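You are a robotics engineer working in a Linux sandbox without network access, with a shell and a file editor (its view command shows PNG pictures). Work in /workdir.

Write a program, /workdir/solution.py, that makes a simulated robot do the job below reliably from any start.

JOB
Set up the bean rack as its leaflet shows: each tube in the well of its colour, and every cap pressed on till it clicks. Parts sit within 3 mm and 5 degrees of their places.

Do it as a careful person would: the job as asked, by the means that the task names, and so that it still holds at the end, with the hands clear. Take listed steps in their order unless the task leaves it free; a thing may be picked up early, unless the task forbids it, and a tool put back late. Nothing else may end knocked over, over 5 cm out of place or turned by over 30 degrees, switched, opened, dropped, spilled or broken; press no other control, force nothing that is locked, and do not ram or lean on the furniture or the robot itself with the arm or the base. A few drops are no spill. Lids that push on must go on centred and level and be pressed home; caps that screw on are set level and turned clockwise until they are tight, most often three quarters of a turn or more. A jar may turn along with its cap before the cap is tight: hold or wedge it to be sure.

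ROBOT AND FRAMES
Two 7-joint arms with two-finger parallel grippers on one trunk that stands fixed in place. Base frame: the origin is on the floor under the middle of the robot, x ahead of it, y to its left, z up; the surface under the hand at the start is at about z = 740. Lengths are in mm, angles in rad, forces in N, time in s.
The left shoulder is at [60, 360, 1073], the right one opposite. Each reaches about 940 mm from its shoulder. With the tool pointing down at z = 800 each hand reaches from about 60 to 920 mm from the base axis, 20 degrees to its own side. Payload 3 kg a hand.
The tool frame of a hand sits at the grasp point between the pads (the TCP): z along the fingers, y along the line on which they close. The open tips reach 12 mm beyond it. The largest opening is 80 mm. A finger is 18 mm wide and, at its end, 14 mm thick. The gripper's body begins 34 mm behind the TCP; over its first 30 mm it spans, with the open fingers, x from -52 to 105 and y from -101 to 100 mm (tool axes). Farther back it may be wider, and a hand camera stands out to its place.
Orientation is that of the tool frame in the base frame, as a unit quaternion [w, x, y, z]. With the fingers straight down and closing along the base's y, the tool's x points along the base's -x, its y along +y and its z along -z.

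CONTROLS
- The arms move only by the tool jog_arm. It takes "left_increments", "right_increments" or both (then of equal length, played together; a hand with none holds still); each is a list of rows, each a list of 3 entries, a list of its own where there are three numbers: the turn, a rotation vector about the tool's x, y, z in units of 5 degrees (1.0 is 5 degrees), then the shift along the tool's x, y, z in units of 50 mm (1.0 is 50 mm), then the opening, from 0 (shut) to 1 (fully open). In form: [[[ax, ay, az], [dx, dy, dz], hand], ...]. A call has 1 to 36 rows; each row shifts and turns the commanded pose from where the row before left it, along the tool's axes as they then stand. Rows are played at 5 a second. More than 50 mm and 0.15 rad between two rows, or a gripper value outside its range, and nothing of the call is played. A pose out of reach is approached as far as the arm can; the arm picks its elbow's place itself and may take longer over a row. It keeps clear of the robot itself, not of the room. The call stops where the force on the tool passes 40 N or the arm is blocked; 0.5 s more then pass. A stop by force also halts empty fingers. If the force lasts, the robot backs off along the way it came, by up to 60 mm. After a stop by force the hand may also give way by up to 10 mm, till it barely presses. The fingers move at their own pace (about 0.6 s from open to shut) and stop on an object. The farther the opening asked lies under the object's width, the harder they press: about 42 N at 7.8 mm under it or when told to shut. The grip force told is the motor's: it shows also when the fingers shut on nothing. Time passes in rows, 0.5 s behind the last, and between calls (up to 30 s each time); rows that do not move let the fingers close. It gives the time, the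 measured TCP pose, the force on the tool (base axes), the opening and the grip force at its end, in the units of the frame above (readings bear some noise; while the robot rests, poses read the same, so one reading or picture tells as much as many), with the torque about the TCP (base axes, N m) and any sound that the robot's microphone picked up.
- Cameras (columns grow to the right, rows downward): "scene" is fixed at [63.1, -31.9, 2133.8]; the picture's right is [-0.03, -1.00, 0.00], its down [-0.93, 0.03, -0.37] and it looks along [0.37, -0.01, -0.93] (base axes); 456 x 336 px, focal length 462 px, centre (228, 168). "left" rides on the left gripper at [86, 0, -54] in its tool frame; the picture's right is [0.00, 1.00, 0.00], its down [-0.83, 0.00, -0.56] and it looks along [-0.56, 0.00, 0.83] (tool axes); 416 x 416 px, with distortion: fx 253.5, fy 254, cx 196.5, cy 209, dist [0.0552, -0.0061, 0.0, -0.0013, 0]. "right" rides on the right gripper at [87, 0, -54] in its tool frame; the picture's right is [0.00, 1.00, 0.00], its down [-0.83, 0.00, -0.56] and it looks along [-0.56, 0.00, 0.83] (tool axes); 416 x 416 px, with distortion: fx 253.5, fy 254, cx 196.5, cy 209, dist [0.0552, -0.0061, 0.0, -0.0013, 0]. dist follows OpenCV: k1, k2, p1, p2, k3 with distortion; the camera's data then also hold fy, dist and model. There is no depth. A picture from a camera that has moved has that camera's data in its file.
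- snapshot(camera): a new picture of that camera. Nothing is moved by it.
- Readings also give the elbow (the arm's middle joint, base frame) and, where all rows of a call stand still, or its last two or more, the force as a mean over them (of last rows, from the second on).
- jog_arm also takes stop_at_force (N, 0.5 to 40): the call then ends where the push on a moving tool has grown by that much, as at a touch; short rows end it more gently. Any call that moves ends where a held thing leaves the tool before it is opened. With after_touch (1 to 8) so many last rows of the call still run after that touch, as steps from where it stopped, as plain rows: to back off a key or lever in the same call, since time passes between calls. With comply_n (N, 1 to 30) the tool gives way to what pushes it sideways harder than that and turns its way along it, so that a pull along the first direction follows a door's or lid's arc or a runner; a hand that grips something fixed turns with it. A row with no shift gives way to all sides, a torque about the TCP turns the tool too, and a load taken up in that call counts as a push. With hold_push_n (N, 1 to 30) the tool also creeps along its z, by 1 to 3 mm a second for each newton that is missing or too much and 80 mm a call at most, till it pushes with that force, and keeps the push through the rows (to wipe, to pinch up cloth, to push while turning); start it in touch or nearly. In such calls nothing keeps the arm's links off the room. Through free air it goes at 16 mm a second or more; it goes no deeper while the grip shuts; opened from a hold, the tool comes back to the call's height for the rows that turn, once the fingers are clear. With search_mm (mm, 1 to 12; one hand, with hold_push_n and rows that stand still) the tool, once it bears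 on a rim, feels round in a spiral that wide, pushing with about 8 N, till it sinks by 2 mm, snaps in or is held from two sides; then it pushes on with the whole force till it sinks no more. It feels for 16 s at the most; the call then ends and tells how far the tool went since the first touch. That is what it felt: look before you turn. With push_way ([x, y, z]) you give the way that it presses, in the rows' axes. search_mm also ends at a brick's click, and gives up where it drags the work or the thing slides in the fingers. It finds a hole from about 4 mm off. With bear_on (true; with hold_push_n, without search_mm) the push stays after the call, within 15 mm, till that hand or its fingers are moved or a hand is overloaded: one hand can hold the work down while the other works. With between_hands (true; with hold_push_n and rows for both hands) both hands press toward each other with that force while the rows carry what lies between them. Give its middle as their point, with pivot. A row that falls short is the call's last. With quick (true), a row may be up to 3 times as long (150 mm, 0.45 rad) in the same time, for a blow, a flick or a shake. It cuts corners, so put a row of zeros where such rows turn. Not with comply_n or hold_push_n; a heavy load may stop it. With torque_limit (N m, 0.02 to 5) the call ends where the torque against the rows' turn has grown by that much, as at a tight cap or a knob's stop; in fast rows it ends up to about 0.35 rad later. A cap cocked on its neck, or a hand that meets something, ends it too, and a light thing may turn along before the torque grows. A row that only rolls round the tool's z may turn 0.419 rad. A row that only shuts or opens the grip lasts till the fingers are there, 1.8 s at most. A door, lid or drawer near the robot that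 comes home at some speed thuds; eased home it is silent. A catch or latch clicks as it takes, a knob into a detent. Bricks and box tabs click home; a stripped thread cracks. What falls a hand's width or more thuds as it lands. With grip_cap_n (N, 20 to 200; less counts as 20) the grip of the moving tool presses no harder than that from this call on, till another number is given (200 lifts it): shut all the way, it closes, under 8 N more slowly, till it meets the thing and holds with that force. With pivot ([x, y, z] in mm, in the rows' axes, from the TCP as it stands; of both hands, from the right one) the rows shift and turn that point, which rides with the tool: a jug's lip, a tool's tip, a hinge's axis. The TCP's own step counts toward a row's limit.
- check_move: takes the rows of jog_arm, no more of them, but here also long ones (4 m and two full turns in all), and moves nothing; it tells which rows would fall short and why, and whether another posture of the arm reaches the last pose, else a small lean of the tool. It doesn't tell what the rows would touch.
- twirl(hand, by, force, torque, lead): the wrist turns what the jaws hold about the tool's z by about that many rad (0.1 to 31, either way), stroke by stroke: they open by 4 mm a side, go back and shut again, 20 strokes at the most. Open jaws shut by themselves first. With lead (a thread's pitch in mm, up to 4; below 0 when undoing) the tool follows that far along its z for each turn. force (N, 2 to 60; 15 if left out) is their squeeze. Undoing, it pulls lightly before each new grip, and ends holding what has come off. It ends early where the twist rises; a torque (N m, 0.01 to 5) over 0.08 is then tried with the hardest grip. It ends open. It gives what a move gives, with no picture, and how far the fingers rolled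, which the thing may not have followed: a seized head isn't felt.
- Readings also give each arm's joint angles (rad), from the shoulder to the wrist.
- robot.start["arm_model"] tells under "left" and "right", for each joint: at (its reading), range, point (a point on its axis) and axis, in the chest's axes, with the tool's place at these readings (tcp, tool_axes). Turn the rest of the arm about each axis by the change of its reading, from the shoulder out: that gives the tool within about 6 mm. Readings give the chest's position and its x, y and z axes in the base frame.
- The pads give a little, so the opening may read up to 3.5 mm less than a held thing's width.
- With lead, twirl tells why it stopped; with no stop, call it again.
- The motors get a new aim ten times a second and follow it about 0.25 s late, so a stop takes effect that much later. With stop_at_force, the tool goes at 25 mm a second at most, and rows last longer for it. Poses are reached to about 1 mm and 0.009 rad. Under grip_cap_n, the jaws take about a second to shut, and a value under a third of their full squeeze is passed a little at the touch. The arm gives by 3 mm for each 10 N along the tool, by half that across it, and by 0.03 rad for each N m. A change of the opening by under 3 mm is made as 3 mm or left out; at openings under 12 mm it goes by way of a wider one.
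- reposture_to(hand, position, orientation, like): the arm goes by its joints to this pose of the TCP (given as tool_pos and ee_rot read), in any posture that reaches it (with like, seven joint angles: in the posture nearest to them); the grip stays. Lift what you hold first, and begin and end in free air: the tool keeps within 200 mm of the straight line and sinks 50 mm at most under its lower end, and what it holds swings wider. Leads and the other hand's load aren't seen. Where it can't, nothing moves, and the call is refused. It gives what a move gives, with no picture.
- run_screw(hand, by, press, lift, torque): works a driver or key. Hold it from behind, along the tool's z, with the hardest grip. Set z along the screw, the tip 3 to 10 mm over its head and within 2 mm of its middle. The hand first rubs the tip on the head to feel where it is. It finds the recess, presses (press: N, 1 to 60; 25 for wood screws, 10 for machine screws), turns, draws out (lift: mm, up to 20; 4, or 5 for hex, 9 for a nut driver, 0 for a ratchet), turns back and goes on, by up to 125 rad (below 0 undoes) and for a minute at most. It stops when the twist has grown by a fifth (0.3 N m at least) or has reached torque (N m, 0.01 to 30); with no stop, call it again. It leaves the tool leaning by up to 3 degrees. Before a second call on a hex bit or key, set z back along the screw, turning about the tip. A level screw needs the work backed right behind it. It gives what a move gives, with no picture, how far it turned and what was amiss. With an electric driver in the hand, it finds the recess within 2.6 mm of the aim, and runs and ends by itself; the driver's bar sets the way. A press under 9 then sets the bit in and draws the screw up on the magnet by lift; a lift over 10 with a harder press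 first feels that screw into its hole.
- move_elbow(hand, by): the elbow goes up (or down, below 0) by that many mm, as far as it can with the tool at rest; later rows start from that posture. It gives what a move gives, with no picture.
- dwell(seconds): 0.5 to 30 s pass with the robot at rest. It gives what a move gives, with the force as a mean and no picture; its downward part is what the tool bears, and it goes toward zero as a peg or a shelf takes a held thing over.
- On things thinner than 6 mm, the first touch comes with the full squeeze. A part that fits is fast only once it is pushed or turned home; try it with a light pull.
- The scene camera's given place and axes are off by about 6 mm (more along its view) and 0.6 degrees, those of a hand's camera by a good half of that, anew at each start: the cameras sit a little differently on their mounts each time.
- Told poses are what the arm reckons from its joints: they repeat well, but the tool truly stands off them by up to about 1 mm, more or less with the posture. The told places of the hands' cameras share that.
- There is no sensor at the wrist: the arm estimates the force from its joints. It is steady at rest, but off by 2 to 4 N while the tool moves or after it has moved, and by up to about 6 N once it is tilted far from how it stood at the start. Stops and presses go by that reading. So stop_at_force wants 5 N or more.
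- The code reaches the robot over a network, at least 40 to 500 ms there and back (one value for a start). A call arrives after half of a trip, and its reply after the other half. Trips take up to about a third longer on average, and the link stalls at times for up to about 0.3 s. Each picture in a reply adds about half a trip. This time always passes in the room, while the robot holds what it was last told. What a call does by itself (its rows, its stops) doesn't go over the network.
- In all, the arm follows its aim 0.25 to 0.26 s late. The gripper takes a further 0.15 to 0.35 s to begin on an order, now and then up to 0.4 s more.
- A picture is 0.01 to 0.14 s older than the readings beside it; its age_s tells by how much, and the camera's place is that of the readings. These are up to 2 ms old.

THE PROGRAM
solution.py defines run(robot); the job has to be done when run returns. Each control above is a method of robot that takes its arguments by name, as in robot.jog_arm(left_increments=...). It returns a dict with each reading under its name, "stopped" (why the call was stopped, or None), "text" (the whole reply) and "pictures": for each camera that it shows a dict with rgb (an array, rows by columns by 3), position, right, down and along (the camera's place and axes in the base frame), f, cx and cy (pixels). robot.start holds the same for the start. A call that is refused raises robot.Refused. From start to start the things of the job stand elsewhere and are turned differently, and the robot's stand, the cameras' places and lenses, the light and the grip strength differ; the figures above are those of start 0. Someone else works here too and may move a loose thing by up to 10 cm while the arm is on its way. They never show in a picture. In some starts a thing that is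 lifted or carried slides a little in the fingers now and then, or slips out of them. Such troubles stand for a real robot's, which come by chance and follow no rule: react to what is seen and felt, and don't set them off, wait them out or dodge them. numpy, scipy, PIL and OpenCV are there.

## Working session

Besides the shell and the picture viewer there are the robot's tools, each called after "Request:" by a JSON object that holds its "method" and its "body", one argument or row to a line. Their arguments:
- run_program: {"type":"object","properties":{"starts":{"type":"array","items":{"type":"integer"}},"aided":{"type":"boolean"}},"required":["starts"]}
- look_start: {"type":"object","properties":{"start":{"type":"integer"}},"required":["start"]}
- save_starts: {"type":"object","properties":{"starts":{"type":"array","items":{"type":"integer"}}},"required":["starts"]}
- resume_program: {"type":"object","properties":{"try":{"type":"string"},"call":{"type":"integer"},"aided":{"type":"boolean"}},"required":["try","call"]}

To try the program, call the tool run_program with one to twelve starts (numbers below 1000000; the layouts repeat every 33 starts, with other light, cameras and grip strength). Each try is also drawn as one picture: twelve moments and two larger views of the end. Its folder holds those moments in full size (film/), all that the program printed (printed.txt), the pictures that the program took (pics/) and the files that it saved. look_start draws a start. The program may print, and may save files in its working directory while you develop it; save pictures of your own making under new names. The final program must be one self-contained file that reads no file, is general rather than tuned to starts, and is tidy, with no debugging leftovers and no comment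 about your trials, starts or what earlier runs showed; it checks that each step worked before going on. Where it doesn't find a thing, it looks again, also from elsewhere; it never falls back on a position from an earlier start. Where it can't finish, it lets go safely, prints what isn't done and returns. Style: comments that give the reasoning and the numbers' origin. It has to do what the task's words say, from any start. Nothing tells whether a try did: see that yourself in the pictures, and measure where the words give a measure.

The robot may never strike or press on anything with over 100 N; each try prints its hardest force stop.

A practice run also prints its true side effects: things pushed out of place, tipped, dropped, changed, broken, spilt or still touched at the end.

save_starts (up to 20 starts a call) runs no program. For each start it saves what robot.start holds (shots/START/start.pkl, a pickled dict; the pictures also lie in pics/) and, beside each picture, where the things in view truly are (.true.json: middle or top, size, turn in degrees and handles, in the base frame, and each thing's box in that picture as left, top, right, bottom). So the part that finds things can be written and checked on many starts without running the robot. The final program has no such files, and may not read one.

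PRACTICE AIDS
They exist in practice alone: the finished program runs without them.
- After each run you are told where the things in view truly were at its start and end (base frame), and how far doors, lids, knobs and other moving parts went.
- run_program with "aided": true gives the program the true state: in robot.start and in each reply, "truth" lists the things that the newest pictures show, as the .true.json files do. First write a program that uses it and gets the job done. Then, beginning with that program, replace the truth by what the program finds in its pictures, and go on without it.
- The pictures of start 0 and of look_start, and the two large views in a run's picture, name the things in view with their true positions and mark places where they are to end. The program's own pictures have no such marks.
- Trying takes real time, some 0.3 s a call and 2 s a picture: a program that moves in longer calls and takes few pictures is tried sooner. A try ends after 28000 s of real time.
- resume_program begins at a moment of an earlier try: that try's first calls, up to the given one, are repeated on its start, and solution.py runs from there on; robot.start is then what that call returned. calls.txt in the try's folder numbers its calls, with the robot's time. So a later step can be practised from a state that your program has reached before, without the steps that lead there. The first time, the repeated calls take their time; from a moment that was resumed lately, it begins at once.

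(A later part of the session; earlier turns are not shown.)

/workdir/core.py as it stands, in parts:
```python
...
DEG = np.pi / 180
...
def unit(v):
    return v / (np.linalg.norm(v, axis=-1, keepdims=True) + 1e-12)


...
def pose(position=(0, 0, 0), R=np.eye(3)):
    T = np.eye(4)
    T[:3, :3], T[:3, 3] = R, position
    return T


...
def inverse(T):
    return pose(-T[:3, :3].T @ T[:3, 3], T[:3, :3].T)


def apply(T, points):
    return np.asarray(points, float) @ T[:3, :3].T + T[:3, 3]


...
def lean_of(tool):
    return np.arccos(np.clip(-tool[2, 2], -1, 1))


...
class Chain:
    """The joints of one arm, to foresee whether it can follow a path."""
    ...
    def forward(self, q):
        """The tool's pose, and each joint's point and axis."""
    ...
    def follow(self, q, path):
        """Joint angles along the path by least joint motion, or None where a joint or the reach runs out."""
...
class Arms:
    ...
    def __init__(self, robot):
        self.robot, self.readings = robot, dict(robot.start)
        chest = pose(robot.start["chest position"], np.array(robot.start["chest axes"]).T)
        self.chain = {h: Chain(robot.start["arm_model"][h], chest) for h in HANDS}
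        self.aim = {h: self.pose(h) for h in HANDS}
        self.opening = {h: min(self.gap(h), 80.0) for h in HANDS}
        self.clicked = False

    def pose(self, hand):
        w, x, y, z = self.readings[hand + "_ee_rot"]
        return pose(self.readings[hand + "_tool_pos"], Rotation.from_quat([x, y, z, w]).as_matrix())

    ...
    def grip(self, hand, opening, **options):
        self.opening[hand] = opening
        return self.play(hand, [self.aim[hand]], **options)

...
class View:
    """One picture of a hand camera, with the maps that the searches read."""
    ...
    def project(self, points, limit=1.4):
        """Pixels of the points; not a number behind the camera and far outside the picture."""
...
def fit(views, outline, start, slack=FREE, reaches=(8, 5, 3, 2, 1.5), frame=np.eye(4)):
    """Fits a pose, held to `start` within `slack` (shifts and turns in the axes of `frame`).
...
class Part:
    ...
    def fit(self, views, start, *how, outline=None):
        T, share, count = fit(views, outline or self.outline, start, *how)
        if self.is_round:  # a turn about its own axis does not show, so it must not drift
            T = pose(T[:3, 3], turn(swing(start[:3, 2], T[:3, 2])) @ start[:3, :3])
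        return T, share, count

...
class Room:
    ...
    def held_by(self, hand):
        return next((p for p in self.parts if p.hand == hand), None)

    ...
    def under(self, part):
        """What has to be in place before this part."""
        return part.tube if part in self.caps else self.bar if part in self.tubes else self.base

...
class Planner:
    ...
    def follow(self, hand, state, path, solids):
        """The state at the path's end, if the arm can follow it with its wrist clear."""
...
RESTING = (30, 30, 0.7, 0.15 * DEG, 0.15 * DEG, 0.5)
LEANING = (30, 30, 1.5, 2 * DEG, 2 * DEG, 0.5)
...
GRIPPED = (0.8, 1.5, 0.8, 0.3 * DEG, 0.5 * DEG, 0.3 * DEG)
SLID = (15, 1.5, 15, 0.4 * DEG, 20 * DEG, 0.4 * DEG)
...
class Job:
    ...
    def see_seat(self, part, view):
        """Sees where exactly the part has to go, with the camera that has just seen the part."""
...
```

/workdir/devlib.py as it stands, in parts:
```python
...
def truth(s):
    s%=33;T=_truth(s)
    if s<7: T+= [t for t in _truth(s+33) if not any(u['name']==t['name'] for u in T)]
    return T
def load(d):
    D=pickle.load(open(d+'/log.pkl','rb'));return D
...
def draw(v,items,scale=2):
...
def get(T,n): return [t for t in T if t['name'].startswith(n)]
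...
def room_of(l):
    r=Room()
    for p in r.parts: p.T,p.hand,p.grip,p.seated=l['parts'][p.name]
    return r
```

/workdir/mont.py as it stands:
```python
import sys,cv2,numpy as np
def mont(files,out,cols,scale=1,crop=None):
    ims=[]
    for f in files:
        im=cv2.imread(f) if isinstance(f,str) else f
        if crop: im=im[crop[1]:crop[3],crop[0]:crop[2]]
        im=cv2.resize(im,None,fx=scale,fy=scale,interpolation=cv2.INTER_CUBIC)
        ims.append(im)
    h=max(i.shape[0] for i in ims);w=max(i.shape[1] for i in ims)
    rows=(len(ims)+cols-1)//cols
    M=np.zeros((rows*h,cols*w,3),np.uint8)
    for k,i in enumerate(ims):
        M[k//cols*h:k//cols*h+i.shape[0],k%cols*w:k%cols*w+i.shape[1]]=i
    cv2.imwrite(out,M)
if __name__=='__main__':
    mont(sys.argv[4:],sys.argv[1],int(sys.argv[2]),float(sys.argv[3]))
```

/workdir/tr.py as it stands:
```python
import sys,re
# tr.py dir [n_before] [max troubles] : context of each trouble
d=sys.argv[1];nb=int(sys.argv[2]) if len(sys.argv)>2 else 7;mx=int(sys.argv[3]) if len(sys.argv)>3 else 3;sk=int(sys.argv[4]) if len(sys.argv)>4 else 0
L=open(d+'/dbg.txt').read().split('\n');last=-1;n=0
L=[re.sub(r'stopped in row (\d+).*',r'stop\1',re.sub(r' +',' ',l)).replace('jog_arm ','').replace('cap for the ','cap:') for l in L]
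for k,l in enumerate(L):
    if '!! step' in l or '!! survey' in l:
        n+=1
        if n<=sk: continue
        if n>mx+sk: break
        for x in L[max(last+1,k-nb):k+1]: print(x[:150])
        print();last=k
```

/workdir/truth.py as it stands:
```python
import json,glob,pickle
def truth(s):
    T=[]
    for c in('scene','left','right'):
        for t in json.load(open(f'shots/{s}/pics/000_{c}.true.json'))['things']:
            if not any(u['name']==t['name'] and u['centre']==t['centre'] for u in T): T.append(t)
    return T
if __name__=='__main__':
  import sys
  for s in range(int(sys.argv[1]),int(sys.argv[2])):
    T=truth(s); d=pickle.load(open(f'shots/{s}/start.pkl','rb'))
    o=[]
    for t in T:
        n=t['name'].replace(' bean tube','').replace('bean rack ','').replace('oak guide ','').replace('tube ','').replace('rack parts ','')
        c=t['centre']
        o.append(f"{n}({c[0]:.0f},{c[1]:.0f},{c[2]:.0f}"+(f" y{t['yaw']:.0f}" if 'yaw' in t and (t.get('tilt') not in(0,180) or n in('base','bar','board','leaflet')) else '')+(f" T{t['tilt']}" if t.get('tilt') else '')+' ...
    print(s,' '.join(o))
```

View /workdir/runs/017_start67/film.png

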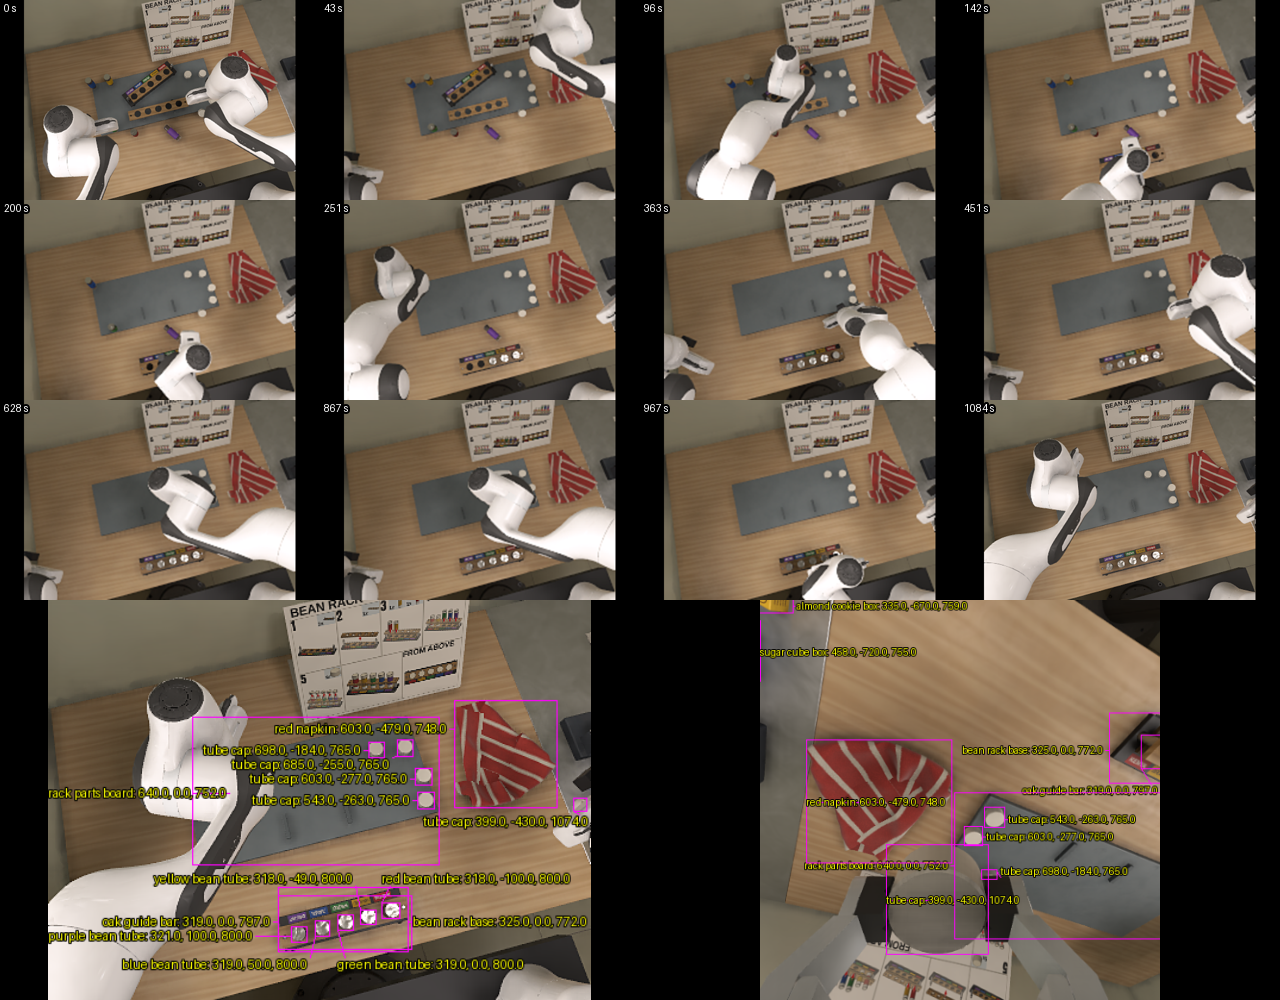

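```bash
cd /workdir && python3 mont.py v/w.png 2 1.5 shots/0/pics/*scene.png shots/8/pics/*scene.png shots/1/pics/*scene.png shots/10/pics/*scene.png; ls shots/0/pics; cat shots/0/pics/*scene.json | cut -c1-500
```

```text
000_left.json
000_left.png
000_left.true.json
000_right.json
000_right.png
000_right.true.json
000_scene.json
000_scene.png
000_scene.true.json
{"position": [63.1, -31.9, 2133.8], "right": [-0.0297, -0.9996, 0.0], "down": [-0.9294, 0.0276, -0.3681], "along": [0.3679, -0.0109, -0.9298], "f": 461.6, "cx": 228.0, "cy": 168.0, "age_s": 0.018}
```

View /workdir/v/w.png

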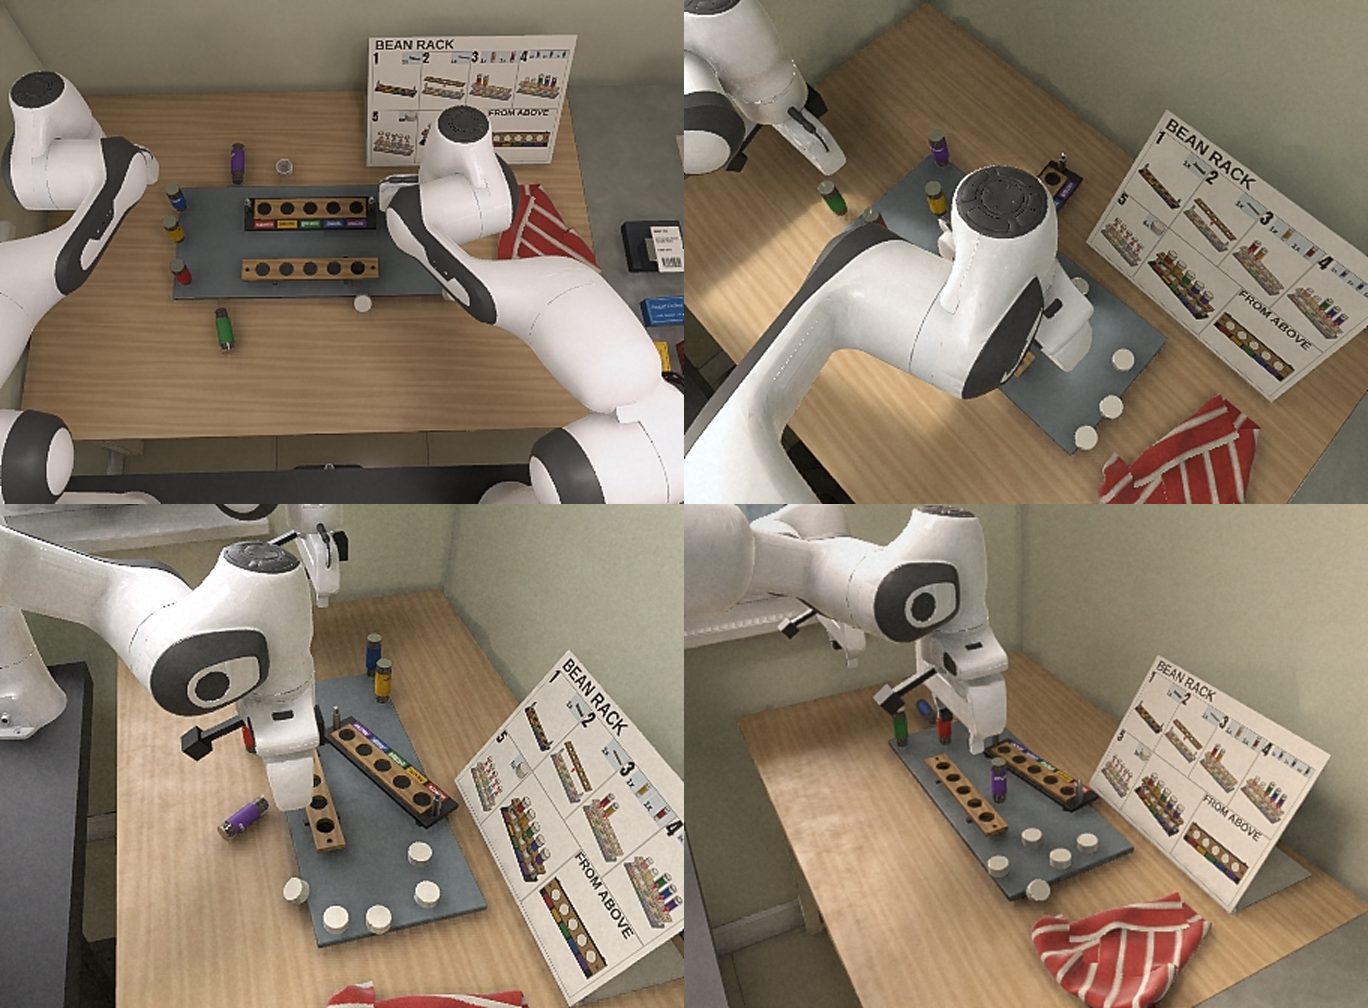

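```bash
cd /workdir && cat > /tmp/a.py <<'E'
import sys;sys.path.insert(0,'/workdir')
from devlib import *
from mont import mont
F=[]
for s in range(40):
    c=json.load(open(glob.glob(f'shots/{s}/pics/*scene.json')[0]))
    if c['along'][1]>0.45:
        n=get(truth(s),'red napkin');b=get(truth(s),'rack parts')[0]
        print(s,c['position'],np.round(c['along'],2).tolist(),n and n[0]['centre'],b['centre']);F.append(glob.glob(f'shots/{s}/pics/*scene.png')[0])
mont(F[:6],'v/w.png',2,2,(0,0,340,180))
E
python3 /tmp/a.py
```

```text
1 [435.5, -701.2, 1569.5] [0.16, 0.68, -0.71] [603.0, -479.0, 748.0] [640.0, 0.0, 752.0]
6 [240.1, -576.0, 1587.3] [0.51, 0.47, -0.72] [603.0, -529.0, 748.0] [640.0, -50.0, 752.0]
9 [419.3, -673.8, 1484.9] [0.26, 0.69, -0.68] [603.0, -429.0, 748.0] [640.0, 50.0, 752.0]
10 [227.1, -936.0, 1571.9] [0.42, 0.73, -0.54] [703.0, -379.0, 748.0] [740.0, 100.0, 752.0]
11 [265.0, -888.4, 1097.9] [0.47, 0.85, -0.24] [603.0, -529.0, 748.0] [647.0, -16.0, 752.0]
12 [554.4, -752.3, 1418.6] [0.24, 0.78, -0.58] [] [740.0, 50.0, 752.0]
13 [165.6, -749.1, 1454.3] [0.52, 0.63, -0.58] [603.0, -529.0, 748.0] [646.0, -48.0, 752.0]
14 [182.5, -550.2, 1445.2] [0.55, 0.46, -0.69] [653.0, -479.0, 748.0] [690.0, 1.0, 752.0]
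19 [451.0, -768.9, 1165.7] [0.29, 0.88, -0.37] [603.0, -379.0, 748.0] [640.0, 100.0, 752.0]
20 [249.2, -627.4, 1486.3] [0.42, 0.54, -0.73] [603.0, -479.0, 748.0] [640.0, 0.0, 752.0]
22 [533.3, -800.5, 1188.2] [0.28, 0.9, -0.35] [703.0, -379.0, 748.0] [742.0, 88.0, 752.0]
23 [274.5, -679.9, 1451.4] [0.42, 0.63, -0.65] [603.0, -479.0, 748.0] [629.0, 15.0, 752.0]
28 [247.9, -735.7, 1396.5] [0.46, 0.69, -0.56] [603.0, -429.0, 748.0] [640.0, 50.0, 752.0]
29 [325.3, -567.8, 1557.8] [0.32, 0.62, -0.71] [603.0, -429.0, 748.0] [640.0, 50.0, 752.0]
32 [248.1, -755.0, 1427.4] [0.43, 0.68, -0.6] [] [642.0, -57.0, 752.0]
33 [231.4, -684.6, 1567.4] [0.43, 0.6, -0.67] [603.0, -479.0, 748.0] [640.0, 18.0, 752.0]
36 [75.1, -892.9, 1630.9] [0.47, 0.69, -0.55] [] [690.0, 100.0, 752.0]
37 [-76.9, -1247.9, 1790.7] [0.49, 0.69, -0.53] [653.0, -479.0, 748.0] [690.0, -8.0, 752.0]
```

View /workdir/v/w.png

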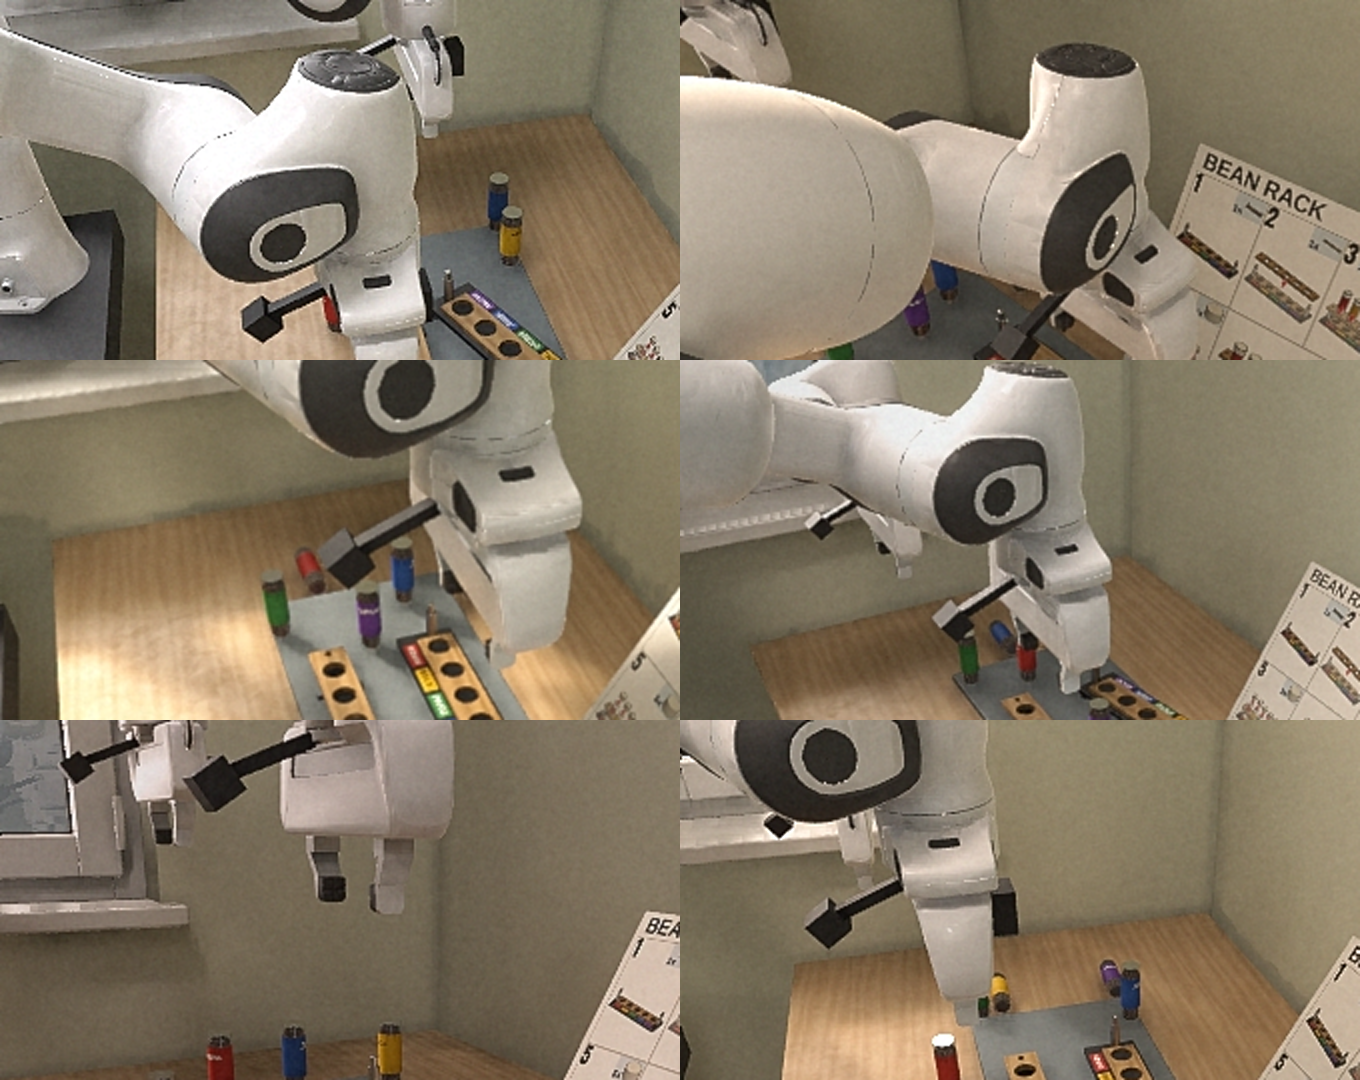

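```bash
cd /workdir && cat > /tmp/a.py <<'E'
import sys;sys.path.insert(0,'/workdir')
from devlib import *
off={1:(0,0),9:(0,50),10:(100,100),11:(0,-50),12:(100,50)}
def ray(s,u,v):
    c=json.load(open(glob.glob(f'shots/{s}/pics/*scene.json')[0]))
    d=np.array(c['along'])+np.array(c['right'])*(u-c['cx'])/c['f']+np.array(c['down'])*(v-c['cy'])/c['f']
    return np.array(c['position'])-np.r_[off[s],0],unit(d)
for s,u,v in ((1,296,58),(12,265.5,96.5),(12,57.5,121),(9,27,89.5),(10,36.5,142),(11,219,156)):
    p,d=ray(s,u,v);print(s,p+d*(740-p[2])/d[2])
def tri(L):
    A=0;b=0
    for x in L:
        p,d=ray(*x);M=np.eye(3)-np.outer(d,d);A=A+M;b=b+M@p
    return np.linalg.solve(A,b)
print('sill corner',tri([(1,166,24),(11,94,101.5)]))
for s,u,v in ((11,65,80),(11,60,60),(11,60,5)):
  p,d=ray(s,u,v)
  for y in (560,600,620): print(p+d*(y-p[1])/d[1],end=' ')
  print()
E
python3 /tmp/a.py
```

```text
1 [1020.5  613.8  740. ]
12 [1025.8  547.6  740. ]
12 [238.4 575.2 740. ]
9 [243.8 587.1 740. ]
10 [254.3 597.8 740. ]
11 [1014.6  601.8  740. ]
sill corner [547.1 516.  971.5]
[ 498.6  560.  1024.7] [ 505.3  600.  1022.6] [ 508.6  620.  1021.5] 
[ 489.6  560.  1080.3] [ 496.   600.  1079.8] [ 499.2  620.  1079.6] 
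[ 501.9  560.  1227.6] [ 508.7  600.  1231.4] [ 512.1  620.  1233.2] 
```

```bash
cd /workdir && cat > t10.py <<'E'
from devlib import *
for d in sorted(glob.glob(sys.argv[1])):
    D=load(d);st=D['start'];chest=pose(st["chest position"],np.array(st["chest axes"]).T);C=Chain(st['arm_model']['left'],chest)
    by=get(truth(int(d.split('start')[1])),'rack parts')[0]['centre'][1];o=[]
    for h,q,T0,path,q1,r in [j for j in D['jogs'] if j[0]=='left']:
        tr=C.follow(q,path) or []
        P=np.array([C.forward(x)[1] for x in list(tr)+[q1]]);k=P[:,3,1].argmax()
        if P[k,3,1]>430: o.append(f"{P[k,3].round().astype(int).tolist()}>{path[-1][:3,3].round().astype(int).tolist()}l{lean_of(path[-1])/DEG:.0f}"+('!' if r and 'blocked' in r else ''))
    print(d[-2:],by,len(o),' '.join(o[:4]).replace(', ',','))
E
OMP_NUM_THREADS=1 python3 t10.py 'runs/017_*'; python3 -c "
import pickle,numpy as np
s=pickle.load(open('shots/0/start.pkl','rb'));m=s['arm_model']['left'];print(np.round(m['point']).tolist(),np.round(m['axis'],2).tolist(),m['at'])"
```

```text
66 18.0 0 
67 0.0 18 [235,440,1337]>[480,0,980]l45 [234,440,1337]>[480,0,980]l45 [165,490,1353]>[480,64,1044]l45 [-66,540,1315]>[400,430,1080]l0
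68 0.0 0 
69 100.0 1 [-74,432,1362]>[400,430,1080]l0
70 -8.0 0 
71 -50.0 0 
72 -50.0 2 [135,466,1373]>[458,59,1043]l45 [135,466,1372]>[458,59,1043]l45
73 50.0 0 
74 -63.0 0 
75 50.0 0 
76 100.0 0 
77 -16.0 1 [-57,451,1364]>[328,62,905]l0
[[60.0, 360.0, 0.0], [60.0, 360.0, 0.0], [51.0, 360.0, 316.0], [133.0, 359.0, 318.0], [516.0, 353.0, 229.0], [516.0, 353.0, 229.0], [604.0, 352.0, 122.0]] [[0.0, 0.0, -1.0], [0.02, 1.0, 0.0], [0.03, -0.0, -1.0], [0.01, 1.0, -0.0], [-0.9, 0.01, 0.43], [0.01, 1.0, -0.0], [0.0, 0.0, 1.0]] [0.01693, -0.02897, -0.00244, 2.04029, 0.0007, 1.13062, 0.01815]
```

```bash
cd /workdir && cat >> devlib.py <<'E'
def mk(l):
    p=dict(l['picture']);p['rgb']=cv2.imdecode(p['rgb'],1);return View(p,l['hand'],l['tool'],l['gap'],l['mounts'])
def crop(im,v,point,half,scale):
    u=(v.project(np.array(point))*scale).astype(int);im=cv2.copyMakeBorder(im,half,half,half,half,cv2.BORDER_CONSTANT)
    u=np.clip(u,0,416*scale);return im[u[1]:u[1]+2*half,u[0]:u[0]+2*half]
E
cat > /tmp/a.py <<'E'
import sys;sys.path.insert(0,'/workdir')
from devlib import *
from mont import mont
ims=[]
for s,k in ((67,40),(73,41),(75,65)):
    L=load(f'runs/017_start{s}')['log'];l=L[k];room=room_of(l);p=room.held_by(l['hand']);v=mk(l)
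    h=L[k-1];vh=mk(h);ph=[x for x in room_of(h).parts if x.name==p.name][0]
    T0=ph.fit([vh],ph.T,LEANING)[0]
    ims.append(crop(draw(vh,[(cap_outline,T0)],3),vh,T0[:3,3],170,3))
    e=v.tool@p.grip;print(s,p.grip[:3,3],p.grip[:3,2].round(2),T0[:3,2].round(2),T0[:3,3],[ (t['centre'],t['tilt']) for t in h['truth'] if 'cap' in t['name'] and np.linalg.norm(t['centre']-T0[:3,3])<20],[ (np.round(apply(inverse(v.tool),t['centre'])).tolist(),t['tilt']) for t in l['truth'] if 'cap' in t['name'] and np.linalg.norm(t['centre']-e[:3,3])<30],lean_of(v.tool)/DEG)
    kept=p.fit([v],e,GRIPPED,(3,2,1.5),v.tool)[0];slid=p.fit([v],e,SLID,(10,8,5,3,2,1.5),v.tool)[0]
    for T in (kept,slid): ims.append(crop(draw(v,[(cap_outline,T)],2),v,e[:3,3],170,2))
mont(ims,'v/w.png',3)
E
python3 /tmp/a.py
```

```text
67 [-0.6  0.   8. ] [ 0.4 -0.  -0.9] [-0.7  0.   0.7] [ 499.3 -197.1  756.9] [([497.0, -197.0, 758.0], 36)] [([1.0, 0.0, 6.0], 8)] 23.861538383061937
73 [-1.   0.   6.3] [ 0.4 -0.  -0.9] [-0.3 -0.7  0.7] [ 513.5 -239.1  756.1] [([513.0, -244.0, 757.0], 35)] [([3.0, 0.0, 2.0], 8)] 22.954385332775804
75 [ 0.3  0.  11.4] [ 0.4 -0.  -0.9] [ 0.1 -0.7  0.7] [ 528.8 -247.8  753.7] [([529.0, -254.0, 757.0], 33)] [([6.0, 0.0, 6.0], 12)] 23.565554400926665
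```

View /workdir/v/w.png

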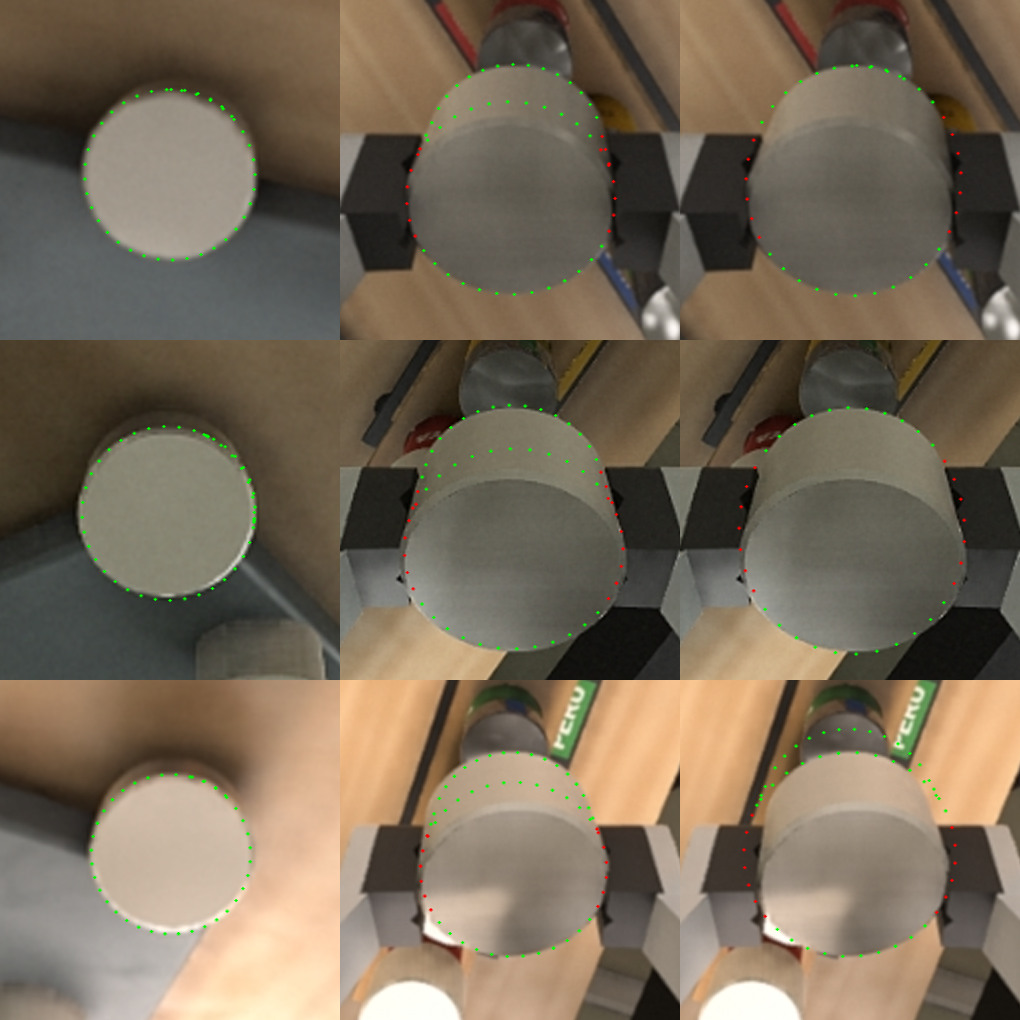

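```bash
cd /workdir && echo == 66; python3 tr.py runs/017_start66 6 5; echo == 68;  python3 tr.py runs/017_start68 6 2;  echo == 69;  python3 tr.py runs/017_start69 5 3; echo == 72;  python3 tr.py runs/017_start72 4 2
```

```text
== 66
#30 t66 step base
 fit look_again v14 d[1.3 0.1 0. ] r[ 0.1 0.2 -0. ] sh0.91 n195
 #33 t93 close_on base left [706.1 16.7 783.4] y-91 l0
 gap 46.0 grip [0.5 0. 5.5] q [ 0.4 1. 0.1 1.4 -0.1 0.8 -1. ]
 SHORT left [704.7 17.1 782.3] y-91 l0 wanted [706.1 16.7 790.4] y-91 l0 [ 0.4 1. 0.1 1.4 -0.1 0.8 -1. ]
 #40 left [640.3 12.2 838.1] F[ 0.3 -1.2 0.2] gap12.7 stop8
 !! step Trouble('the base has left the fingers')

 #212 t563 close_on cap:red tube left [818.8 76.1 756. ] y-30 l12
 gap 35.1 grip [0.8 0. 7.5] q [ 0.3 1.2 0. 1. 0. 0.7 -0.2]
 #216 t571 hand_over cap:red tube
 #216 t571 leave cap:red tube
 !! leave Trouble('there is no place to leave the cap:red tube')
 !! hand_over Trouble('there is no place to leave the cap:red tube')
 !! step Trouble('there is no place to leave the cap:red tube')

#216 t571 survey
 #231 left [ 513.5 302.1 1051.7] F[-1.9 -1.2 -1.6] gap0.0 thud stop9
 !! survey Trouble('the cap:red tube has left the fingers')

#305 t815 step cap:yellow tube
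 fit look_again v94 d[ 2.4 2.2 -0.8] r[ 5.1 -3.1 -9. ] sh0.82 n55
 hollow look_again -0.07
 #307 t820 close_on cap:yellow tube right [ 511.8 -276.3 760.9] y56 l28
 gap 35.3 grip [0.4 0. 5.8] q [ 0.3 0.5 -0. 2.4 2. 0.3 -2.7]
 #312 right [372.1 -17.5 911.1] F[ 1.1 -0.7 0. ] gap0.0 thud stop17
 !! step Trouble('the cap:yellow tube has left the fingers')

 fit see_on_rack v126 d[ 0.2 0.5 -1.7] r[-2. -0.3 0. ] sh0.91 n58
 fit see_on_rack v126 d[ 0.2 0.5 -6.7] r[-2. -0.3 0. ] sh0.90 n58
 fit see_on_rack v126 d[ 0.2 0.5 -11.7] r[-2. -0.3 0. ] sh0.91 n58
#403 t1051 step cap:blue tube
 #403 t1051 make_room cap:blue tube
 !! make_room Trouble('the cap:blue tube is out of reach')
 !! step Trouble('the cap:blue tube is out of reach')

== 68
 SHORT right [335.4 1.3 795.9] y90 l0 wanted [335.2 0.5 787.4] y90 l0 [ 0.2 0.4 0.6 2.5 -0.7 0.4 -0.2]
 fit see_grip v15 d[-0.1 -0.7 -0.3] r[-0.2 -0.1 -0.1] sh0.93 n159
 fit see_grip v15 d[-0.2 -0.7 -0.5] r[-0.4 -0.1 -0.1] sh0.94 n159
 #41 t110 lower base
 #44 right [335.6 0.6 768.4] F[ -0.6 -0.2 -17.3] gap45.8 stop4
 -> False left [ 0.3 -0.5 26.2] [334.8 -0.1 788.3] y90 l0
 !! step Trouble('the base could not be set down')

 -> True left [-0.3 0.1 0. ] [ 335.2 -100. 831.6] y-110 l0
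 fit see_on_rack v60 d[-0.2 0.5 3.8] r[ 1. -0.2 -0. ] sh0.81 n63
 fit see_on_rack v60 d[-0.1 0.5 -0.2] r[ 1. -0.2 -0. ] sh0.83 n63
 fit see_on_rack v60 d[-0.1 0.5 -5.2] r[ 1. -0.2 -0. ] sh0.83 n63
 fit see_on_rack v60 d[ -0.1 0.5 -10.1] r[ 1. -0.2 -0. ] sh0.83 n63
#211 t510 step cap:red tube
 !! step Trouble('the cap:red tube was not found')

== 69
#81 t186 step yellow tube
 fit look_again v24 d[ 0.4 -0.2 -0.7] r[ 0.1 0.3 39. ] sh0.88 n73
 #83 t190 close_on yellow tube left [672.6 102.8 836.1] y-61 l0
 gap 30.0 grip [-1.2 0. 32.5] q [ 0.2 0.7 0.2 1.7 -0.2 0.8 -0.5]
 #88 left [533.9 30.4 877. ] F[ 0.5 -1. -0.3] gap0.0 stop8
 !! step Trouble('the yellow tube has left the fingers')

 #124 t283 close_on yellow tube left [475.5 129.2 759. ] y58 l12
 gap 28.7 grip [14.2 0. 7.3] q [0.2 0.5 0.3 2.4 0.3 0.3 1.2]
 #128 t289 hand_over yellow tube
 #129 left [474.6 130. 960.6] F[-0.6 0.6 0.5] gap0.0 thud stop7
 !! hand_over Trouble('the yellow tube has left the fingers')
 !! step Trouble('the yellow tube has left the fingers')

#201 t457 step blue tube
 fit look_again v66 d[ 0.2 -0.7 -0.8] r[-0.1 0.1 23.1] sh0.83 n72
 #203 t462 close_on blue tube left [800.7 358.9 835.2] y-13 l0
 gap 30.0 grip [ 0.4 0. 33.9] q [ 0.1 0.9 -0.2 1.3 0.2 0.9 -0.3]
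 #208 left [545.3 167.6 886. ] F[-0.1 0.1 0.7] gap0.0 stop14
 !! step Trouble('the blue tube has left the fingers')

== 72
 fit look_again v17 d[-0.6 0.8 -0. ] r[ 0.1 -0. 0. ] sh0.97 n148
 #48 t106 close_on guide bar right [564.4 -73.3 771. ] y90 l1
 gap 45.6 grip [-25.2 0. -2.8] q [ 0.1 0.7 0.4 2. -0.5 0.5 -0.7]
 #53 right [503.7 -60. 873.3] F[-0.6 -0.1 1. ] gap27.0 stop7
 !! step Trouble('the guide bar has left the fingers')

 fit see_on_rack v73 d[ 0.7 -0.3 -1. ] r[ 0.9 0.3 -0. ] sh0.93 n58
 fit see_on_rack v73 d[ 0.7 -0.3 -6. ] r[0.8 0.3 0. ] sh0.93 n58
 fit see_on_rack v73 d[ 0.7 -0.3 -11. ] r[ 0.8 0.3 -0. ] sh0.93 n58
#265 t542 step cap:blue tube
 !! step Trouble('the cap:blue tube was not found')
```

```bash
cd /workdir && echo == 71; python3 tr.py runs/017_start71 5 5; echo == 76;  python3 tr.py runs/017_start76 4 4;  echo == 77;  python3 tr.py runs/017_start77 4 4; echo == 75;  python3 tr.py runs/017_start75 4 1
```

```text
== 71
 bas[783 33 772]z1.0 gui[567 -52 775]z1.0 red[445 98 754]z-0.0 yel[681 143 804]z1.0 gre[548 230 803]z1.0 blu[636 209 804]z1.0 pur[ 640 -121 804]z1.0 c
#30 t63 step base
 fit look_again v14 d[-0.5 0.4 0.4] r[-1.1 0.2 0.1] sh0.90 n199
 #33 t90 close_on base left [782.2 34. 781.6] y0 l2
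 !! close_on Trouble('the fingers missed the base')
 !! step Trouble('the fingers missed the base')

 #176 t429 close_on purple tube right [ 639.9 -120. 835.2] y60 l0
 gap 30.0 grip [ 0.3 0. 33.1] q [ 0.8 0.6 -0.4 1.9 0.4 0.7 -0.9]
 fit see_grip v51 d[ 0.8 0.1 -0.9] r[-0.3 -0.5 0. ] sh0.94 n62
 fit see_grip v51 d[ 1.1 0.1 -1.2] r[-0.4 -0.3 0. ] sh0.97 n63
 fit see_seat v51 d[-2.2 0.4 -0.2] r[-0. 0. 1.] sh0.46 n67
 !! step Trouble('the seat of the purple tube is not where it was')

 bas*[335 13 760]z1.0 gui*[335 13 802]z1.0 red*[331 113 800]z1.0 yel*[333 63 800]z1.0 gre*[335 13 800]z1.0 blu*[337 -37 800]z1.0 pur[339 -88 876]z1.0 
#217 t521 step purple tube
 fit see_grip v68 d[ 0.4 -0.4 -0.8] r[0.2 0.1 0. ] sh0.87 n63
 fit see_grip v68 d[ 0.6 -0.4 -1. ] r[0.2 0.3 0. ] sh0.95 n62
 fit see_seat v68 d[-1.7 0.1 -0.6] r[-0. 0. 0.6] sh0.49 n68
 !! step Trouble('the seat of the purple tube is not where it was')

#301 t721 step cap:green tube
 fit look_again v93 d[ 0.1 1. -1. ] r[-0.1 -0. 0. ] sh0.98 n57
 hollow look_again -0.07
 #303 t726 close_on cap:green tube right [ 551.9 -308.9 769.5] y45 l0
 !! close_on Trouble('the fingers missed the cap:green tube')
 !! step Trouble('the fingers missed the cap:green tube')

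 fit see_on_rack v112 d[-0. 0.5 -1.1] r[-1.9 -0.9 0. ] sh1.00 n58
 fit see_on_rack v112 d[-0. 0.5 -6.1] r[-1.9 -0.9 0. ] sh1.00 n58
 fit see_on_rack v112 d[ -0. 0.5 -11.1] r[-1.9 -0.9 0. ] sh1.00 n58
#360 t847 step cap:blue tube
 fit look_again v113 d[ 1.4 2.1 -0.7] r[-0. 0. -0.1] sh0.48 n58
 !! step Trouble('the cap:blue tube is not where it was')

== 76
 gap 45.1 grip [-25.1 0. -3.4] q [ 0.2 0.8 0.2 1.8 -0.2 0.6 -1.1]
 fit see_grip v21 d[ 0.1 0.5 -0.5] r[-0.1 -0.1 0. ] sh0.60 n68
 fit see_grip v21 d[ 0.2 0.4 -0.9] r[-0.3 -0.2 0. ] sh0.66 n67
 fit see_seat v22 d[-0.6 -0.3 -0.2] r[-0. -0.1 0.2] sh0.49 n134
 !! step Trouble('the seat of the guide bar is not where it was')

 fit look_again v59 d[-0.4 0.5 -1.4] r[ 0.1 -0. 0.1] sh0.98 n58
 hollow look_again -0.06
 #211 t446 close_on cap:red tube right [ 793. -148.1 769.1] y60 l0
 !! close_on Trouble('the fingers missed the cap:red tube')
 !! step Trouble('the fingers missed the cap:red tube')

 gap 34.8 grip [-0.3 0. 5.5] q [ 0. 0.7 0.4 1.9 -0.4 0.6 -0.6]
 fit see_grip v86 d[ 0. 0.5 -0.1] r[0. 1.9 0. ] sh1.00 n36
 fit see_grip v86 d[ 0.3 0.5 -0.3] r[0. 2.3 0. ] sh1.00 n36
 fit see_seat v86 d[ 0. 0.1 -1.6] r[-0.1 -0.1 -0. ] sh0.49 n63
 !! step Trouble('the seat of the cap:blue tube is not where it was')

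 #377 right [ 561.9 -293.5 756. ] F[1.5 1.2 0.7] gap35.5 stop4
 -> False left [ 0.3 0.6 24.7] [ 562.5 -292.2 776.1] y50 l42
 !! leave Trouble('there is no place to leave the cap:purple tube')
 !! hand_over Trouble('there is no place to leave the cap:purple tube')
 !! step Trouble('there is no place to leave the cap:purple tube')

== 77
 SHORT left [714.1 -0.8 781.2] y-94 l1 wanted [714.2 -0.6 777.7] y-94 l0 [ 0.5 1. -0. 1.2 0. 0.9 -1.1]
 gap 45.9 grip [0.2 0. 6.5] q [ 0.5 1. -0. 1.2 0. 0.9 -1.1]
 SHORT left [712.8 0.1 781.3] y-94 l1 wanted [714.2 -0.6 789.7] y-94 l0 [ 0.5 1. -0. 1.3 0. 0.9 -1.1]
 #40 left [432.6 8.5 915.5] F[1.4 0. 0.5] gap8.1 thud stop26
 !! step Trouble('the base has left the fingers')

 gap 29.8 grip [ 0.2 0. 31.2] q [ 0.4 0.9 -0.2 1.4 0.2 0.9 -0.6]
 fit see_grip v40 d[-0.2 0.6 -0.1] r[-0.2 -0.2 0. ] sh0.92 n66
 fit see_grip v40 d[-0.2 0.6 -0.1] r[-0.3 -0.1 0. ] sh0.91 n66
 fit see_seat v40 d[-0.6 -0. 0.5] r[-0. 0. -0.5] sh0.48 n100
 !! step Trouble('the seat of the yellow tube is not where it was')

 fit see_grip v70 d[-2.5 -0.1 4. ] r[ 0. 4.7 -0. ] sh0.52 n64
 fit see_grip v71 d[-0.1 -0. 0.1] r[-0.1 0. 0. ] sh0.45 n65
 fit see_grip v71 d[ 0.1 -0.1 1.6] r[ 0.5 -6.9 -0.2] sh0.53 n62
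 fit see_seat v71 d[ 0.9 -0.1 0.4] r[ 0. 0. -0.3] sh0.46 n107
 !! step Trouble('the seat of the purple tube is not where it was')

 gap 35.3 grip [0.5 0. 6.1] q [ 0.5 0.5 -0.3 2.4 0.5 0.3 -1.2]
 fit see_grip v98 d[-0. 0.4 -0.1] r[-0. 1.9 -0. ] sh0.95 n37
 fit see_grip v98 d[ 0.6 0.2 -0.6] r[-0. 2.5 -0. ] sh0.94 n35
 fit see_seat v98 d[ 1.5 -4.6 0.8] r[ 1.3 -1.2 0. ] sh0.37 n63
 !! step Trouble('the seat of the cap:green tube is not where it was')

== 75
 fit look_again v34 d[ 0.5 -0.7 -1. ] r[-0. 0.1 4.2] sh0.91 n74
 #135 t310 close_on blue tube left [700.5 286.2 835. ] y-47 l0
 gap 29.9 grip [-0.9 0. 32.4] q [ 0.2 0.6 -0.1 1.8 0.1 0.7 -0.7]
 #140 left [372.4 -14.7 946.4] F[-0.1 1.1 -0.2] gap0.0 thud stop21
 !! step Trouble('the blue tube has left the fingers')
```

```bash
cd /workdir && cat > /tmp/a.py <<'E'
import sys;sys.path.insert(0,'/workdir')
from devlib import *
from mont import mont
ims=[]
def part(room,n): return [x for x in room.parts if x.name==n][0]
l=load('runs/017_start71')['log'];v=mk(l[113]);r=room_of(l[113]);p=r.caps[3];T=p.fit([v],p.T,RESTING)[0];print(p.T[:3,3],p.T[:3,2])
ims.append(crop(draw(v,[(cap_outline,T)],3),v,T[:3,3],208,3))
J=Job.__new__(Job)
class A_:
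    def pose(s,h): return s.T
J.arms=A_()
for s,k,n in ((71,51,'purple tube'),(77,40,'yellow tube'),(76,22,'guide bar'),(76,86,'cap for the blue tube'),(77,98,'cap for the green tube')):
    l=load(f'runs/017_start{s}')['log'][k];v=mk(l);r=J.room=room_of(l);p=part(r,n);J.arms.T=v.tool
    try: J.see_seat(p,v)
    except Trouble: pass
    u=r.under(p) if p in r.caps else r.base;o=u.seated_outline if p in r.caps else rack_outline if r.bar.seated else base_outline
    T=u.fit([v],u.T,(4,4,1,DEG,DEG,DEG),(5,3,2,1.5),outline=o)[0]
    ims.append(crop(draw(v,[(o,T)],3),v,apply(T,Z*40),208,3) if p in r.caps else draw(v,[(o,T)],1))
mont(ims,'v/w.png',3)
E
python3 /tmp/a.py
```

```text
[ 456.6 -252.4  749. ] [ 0. -0. -1.]
```

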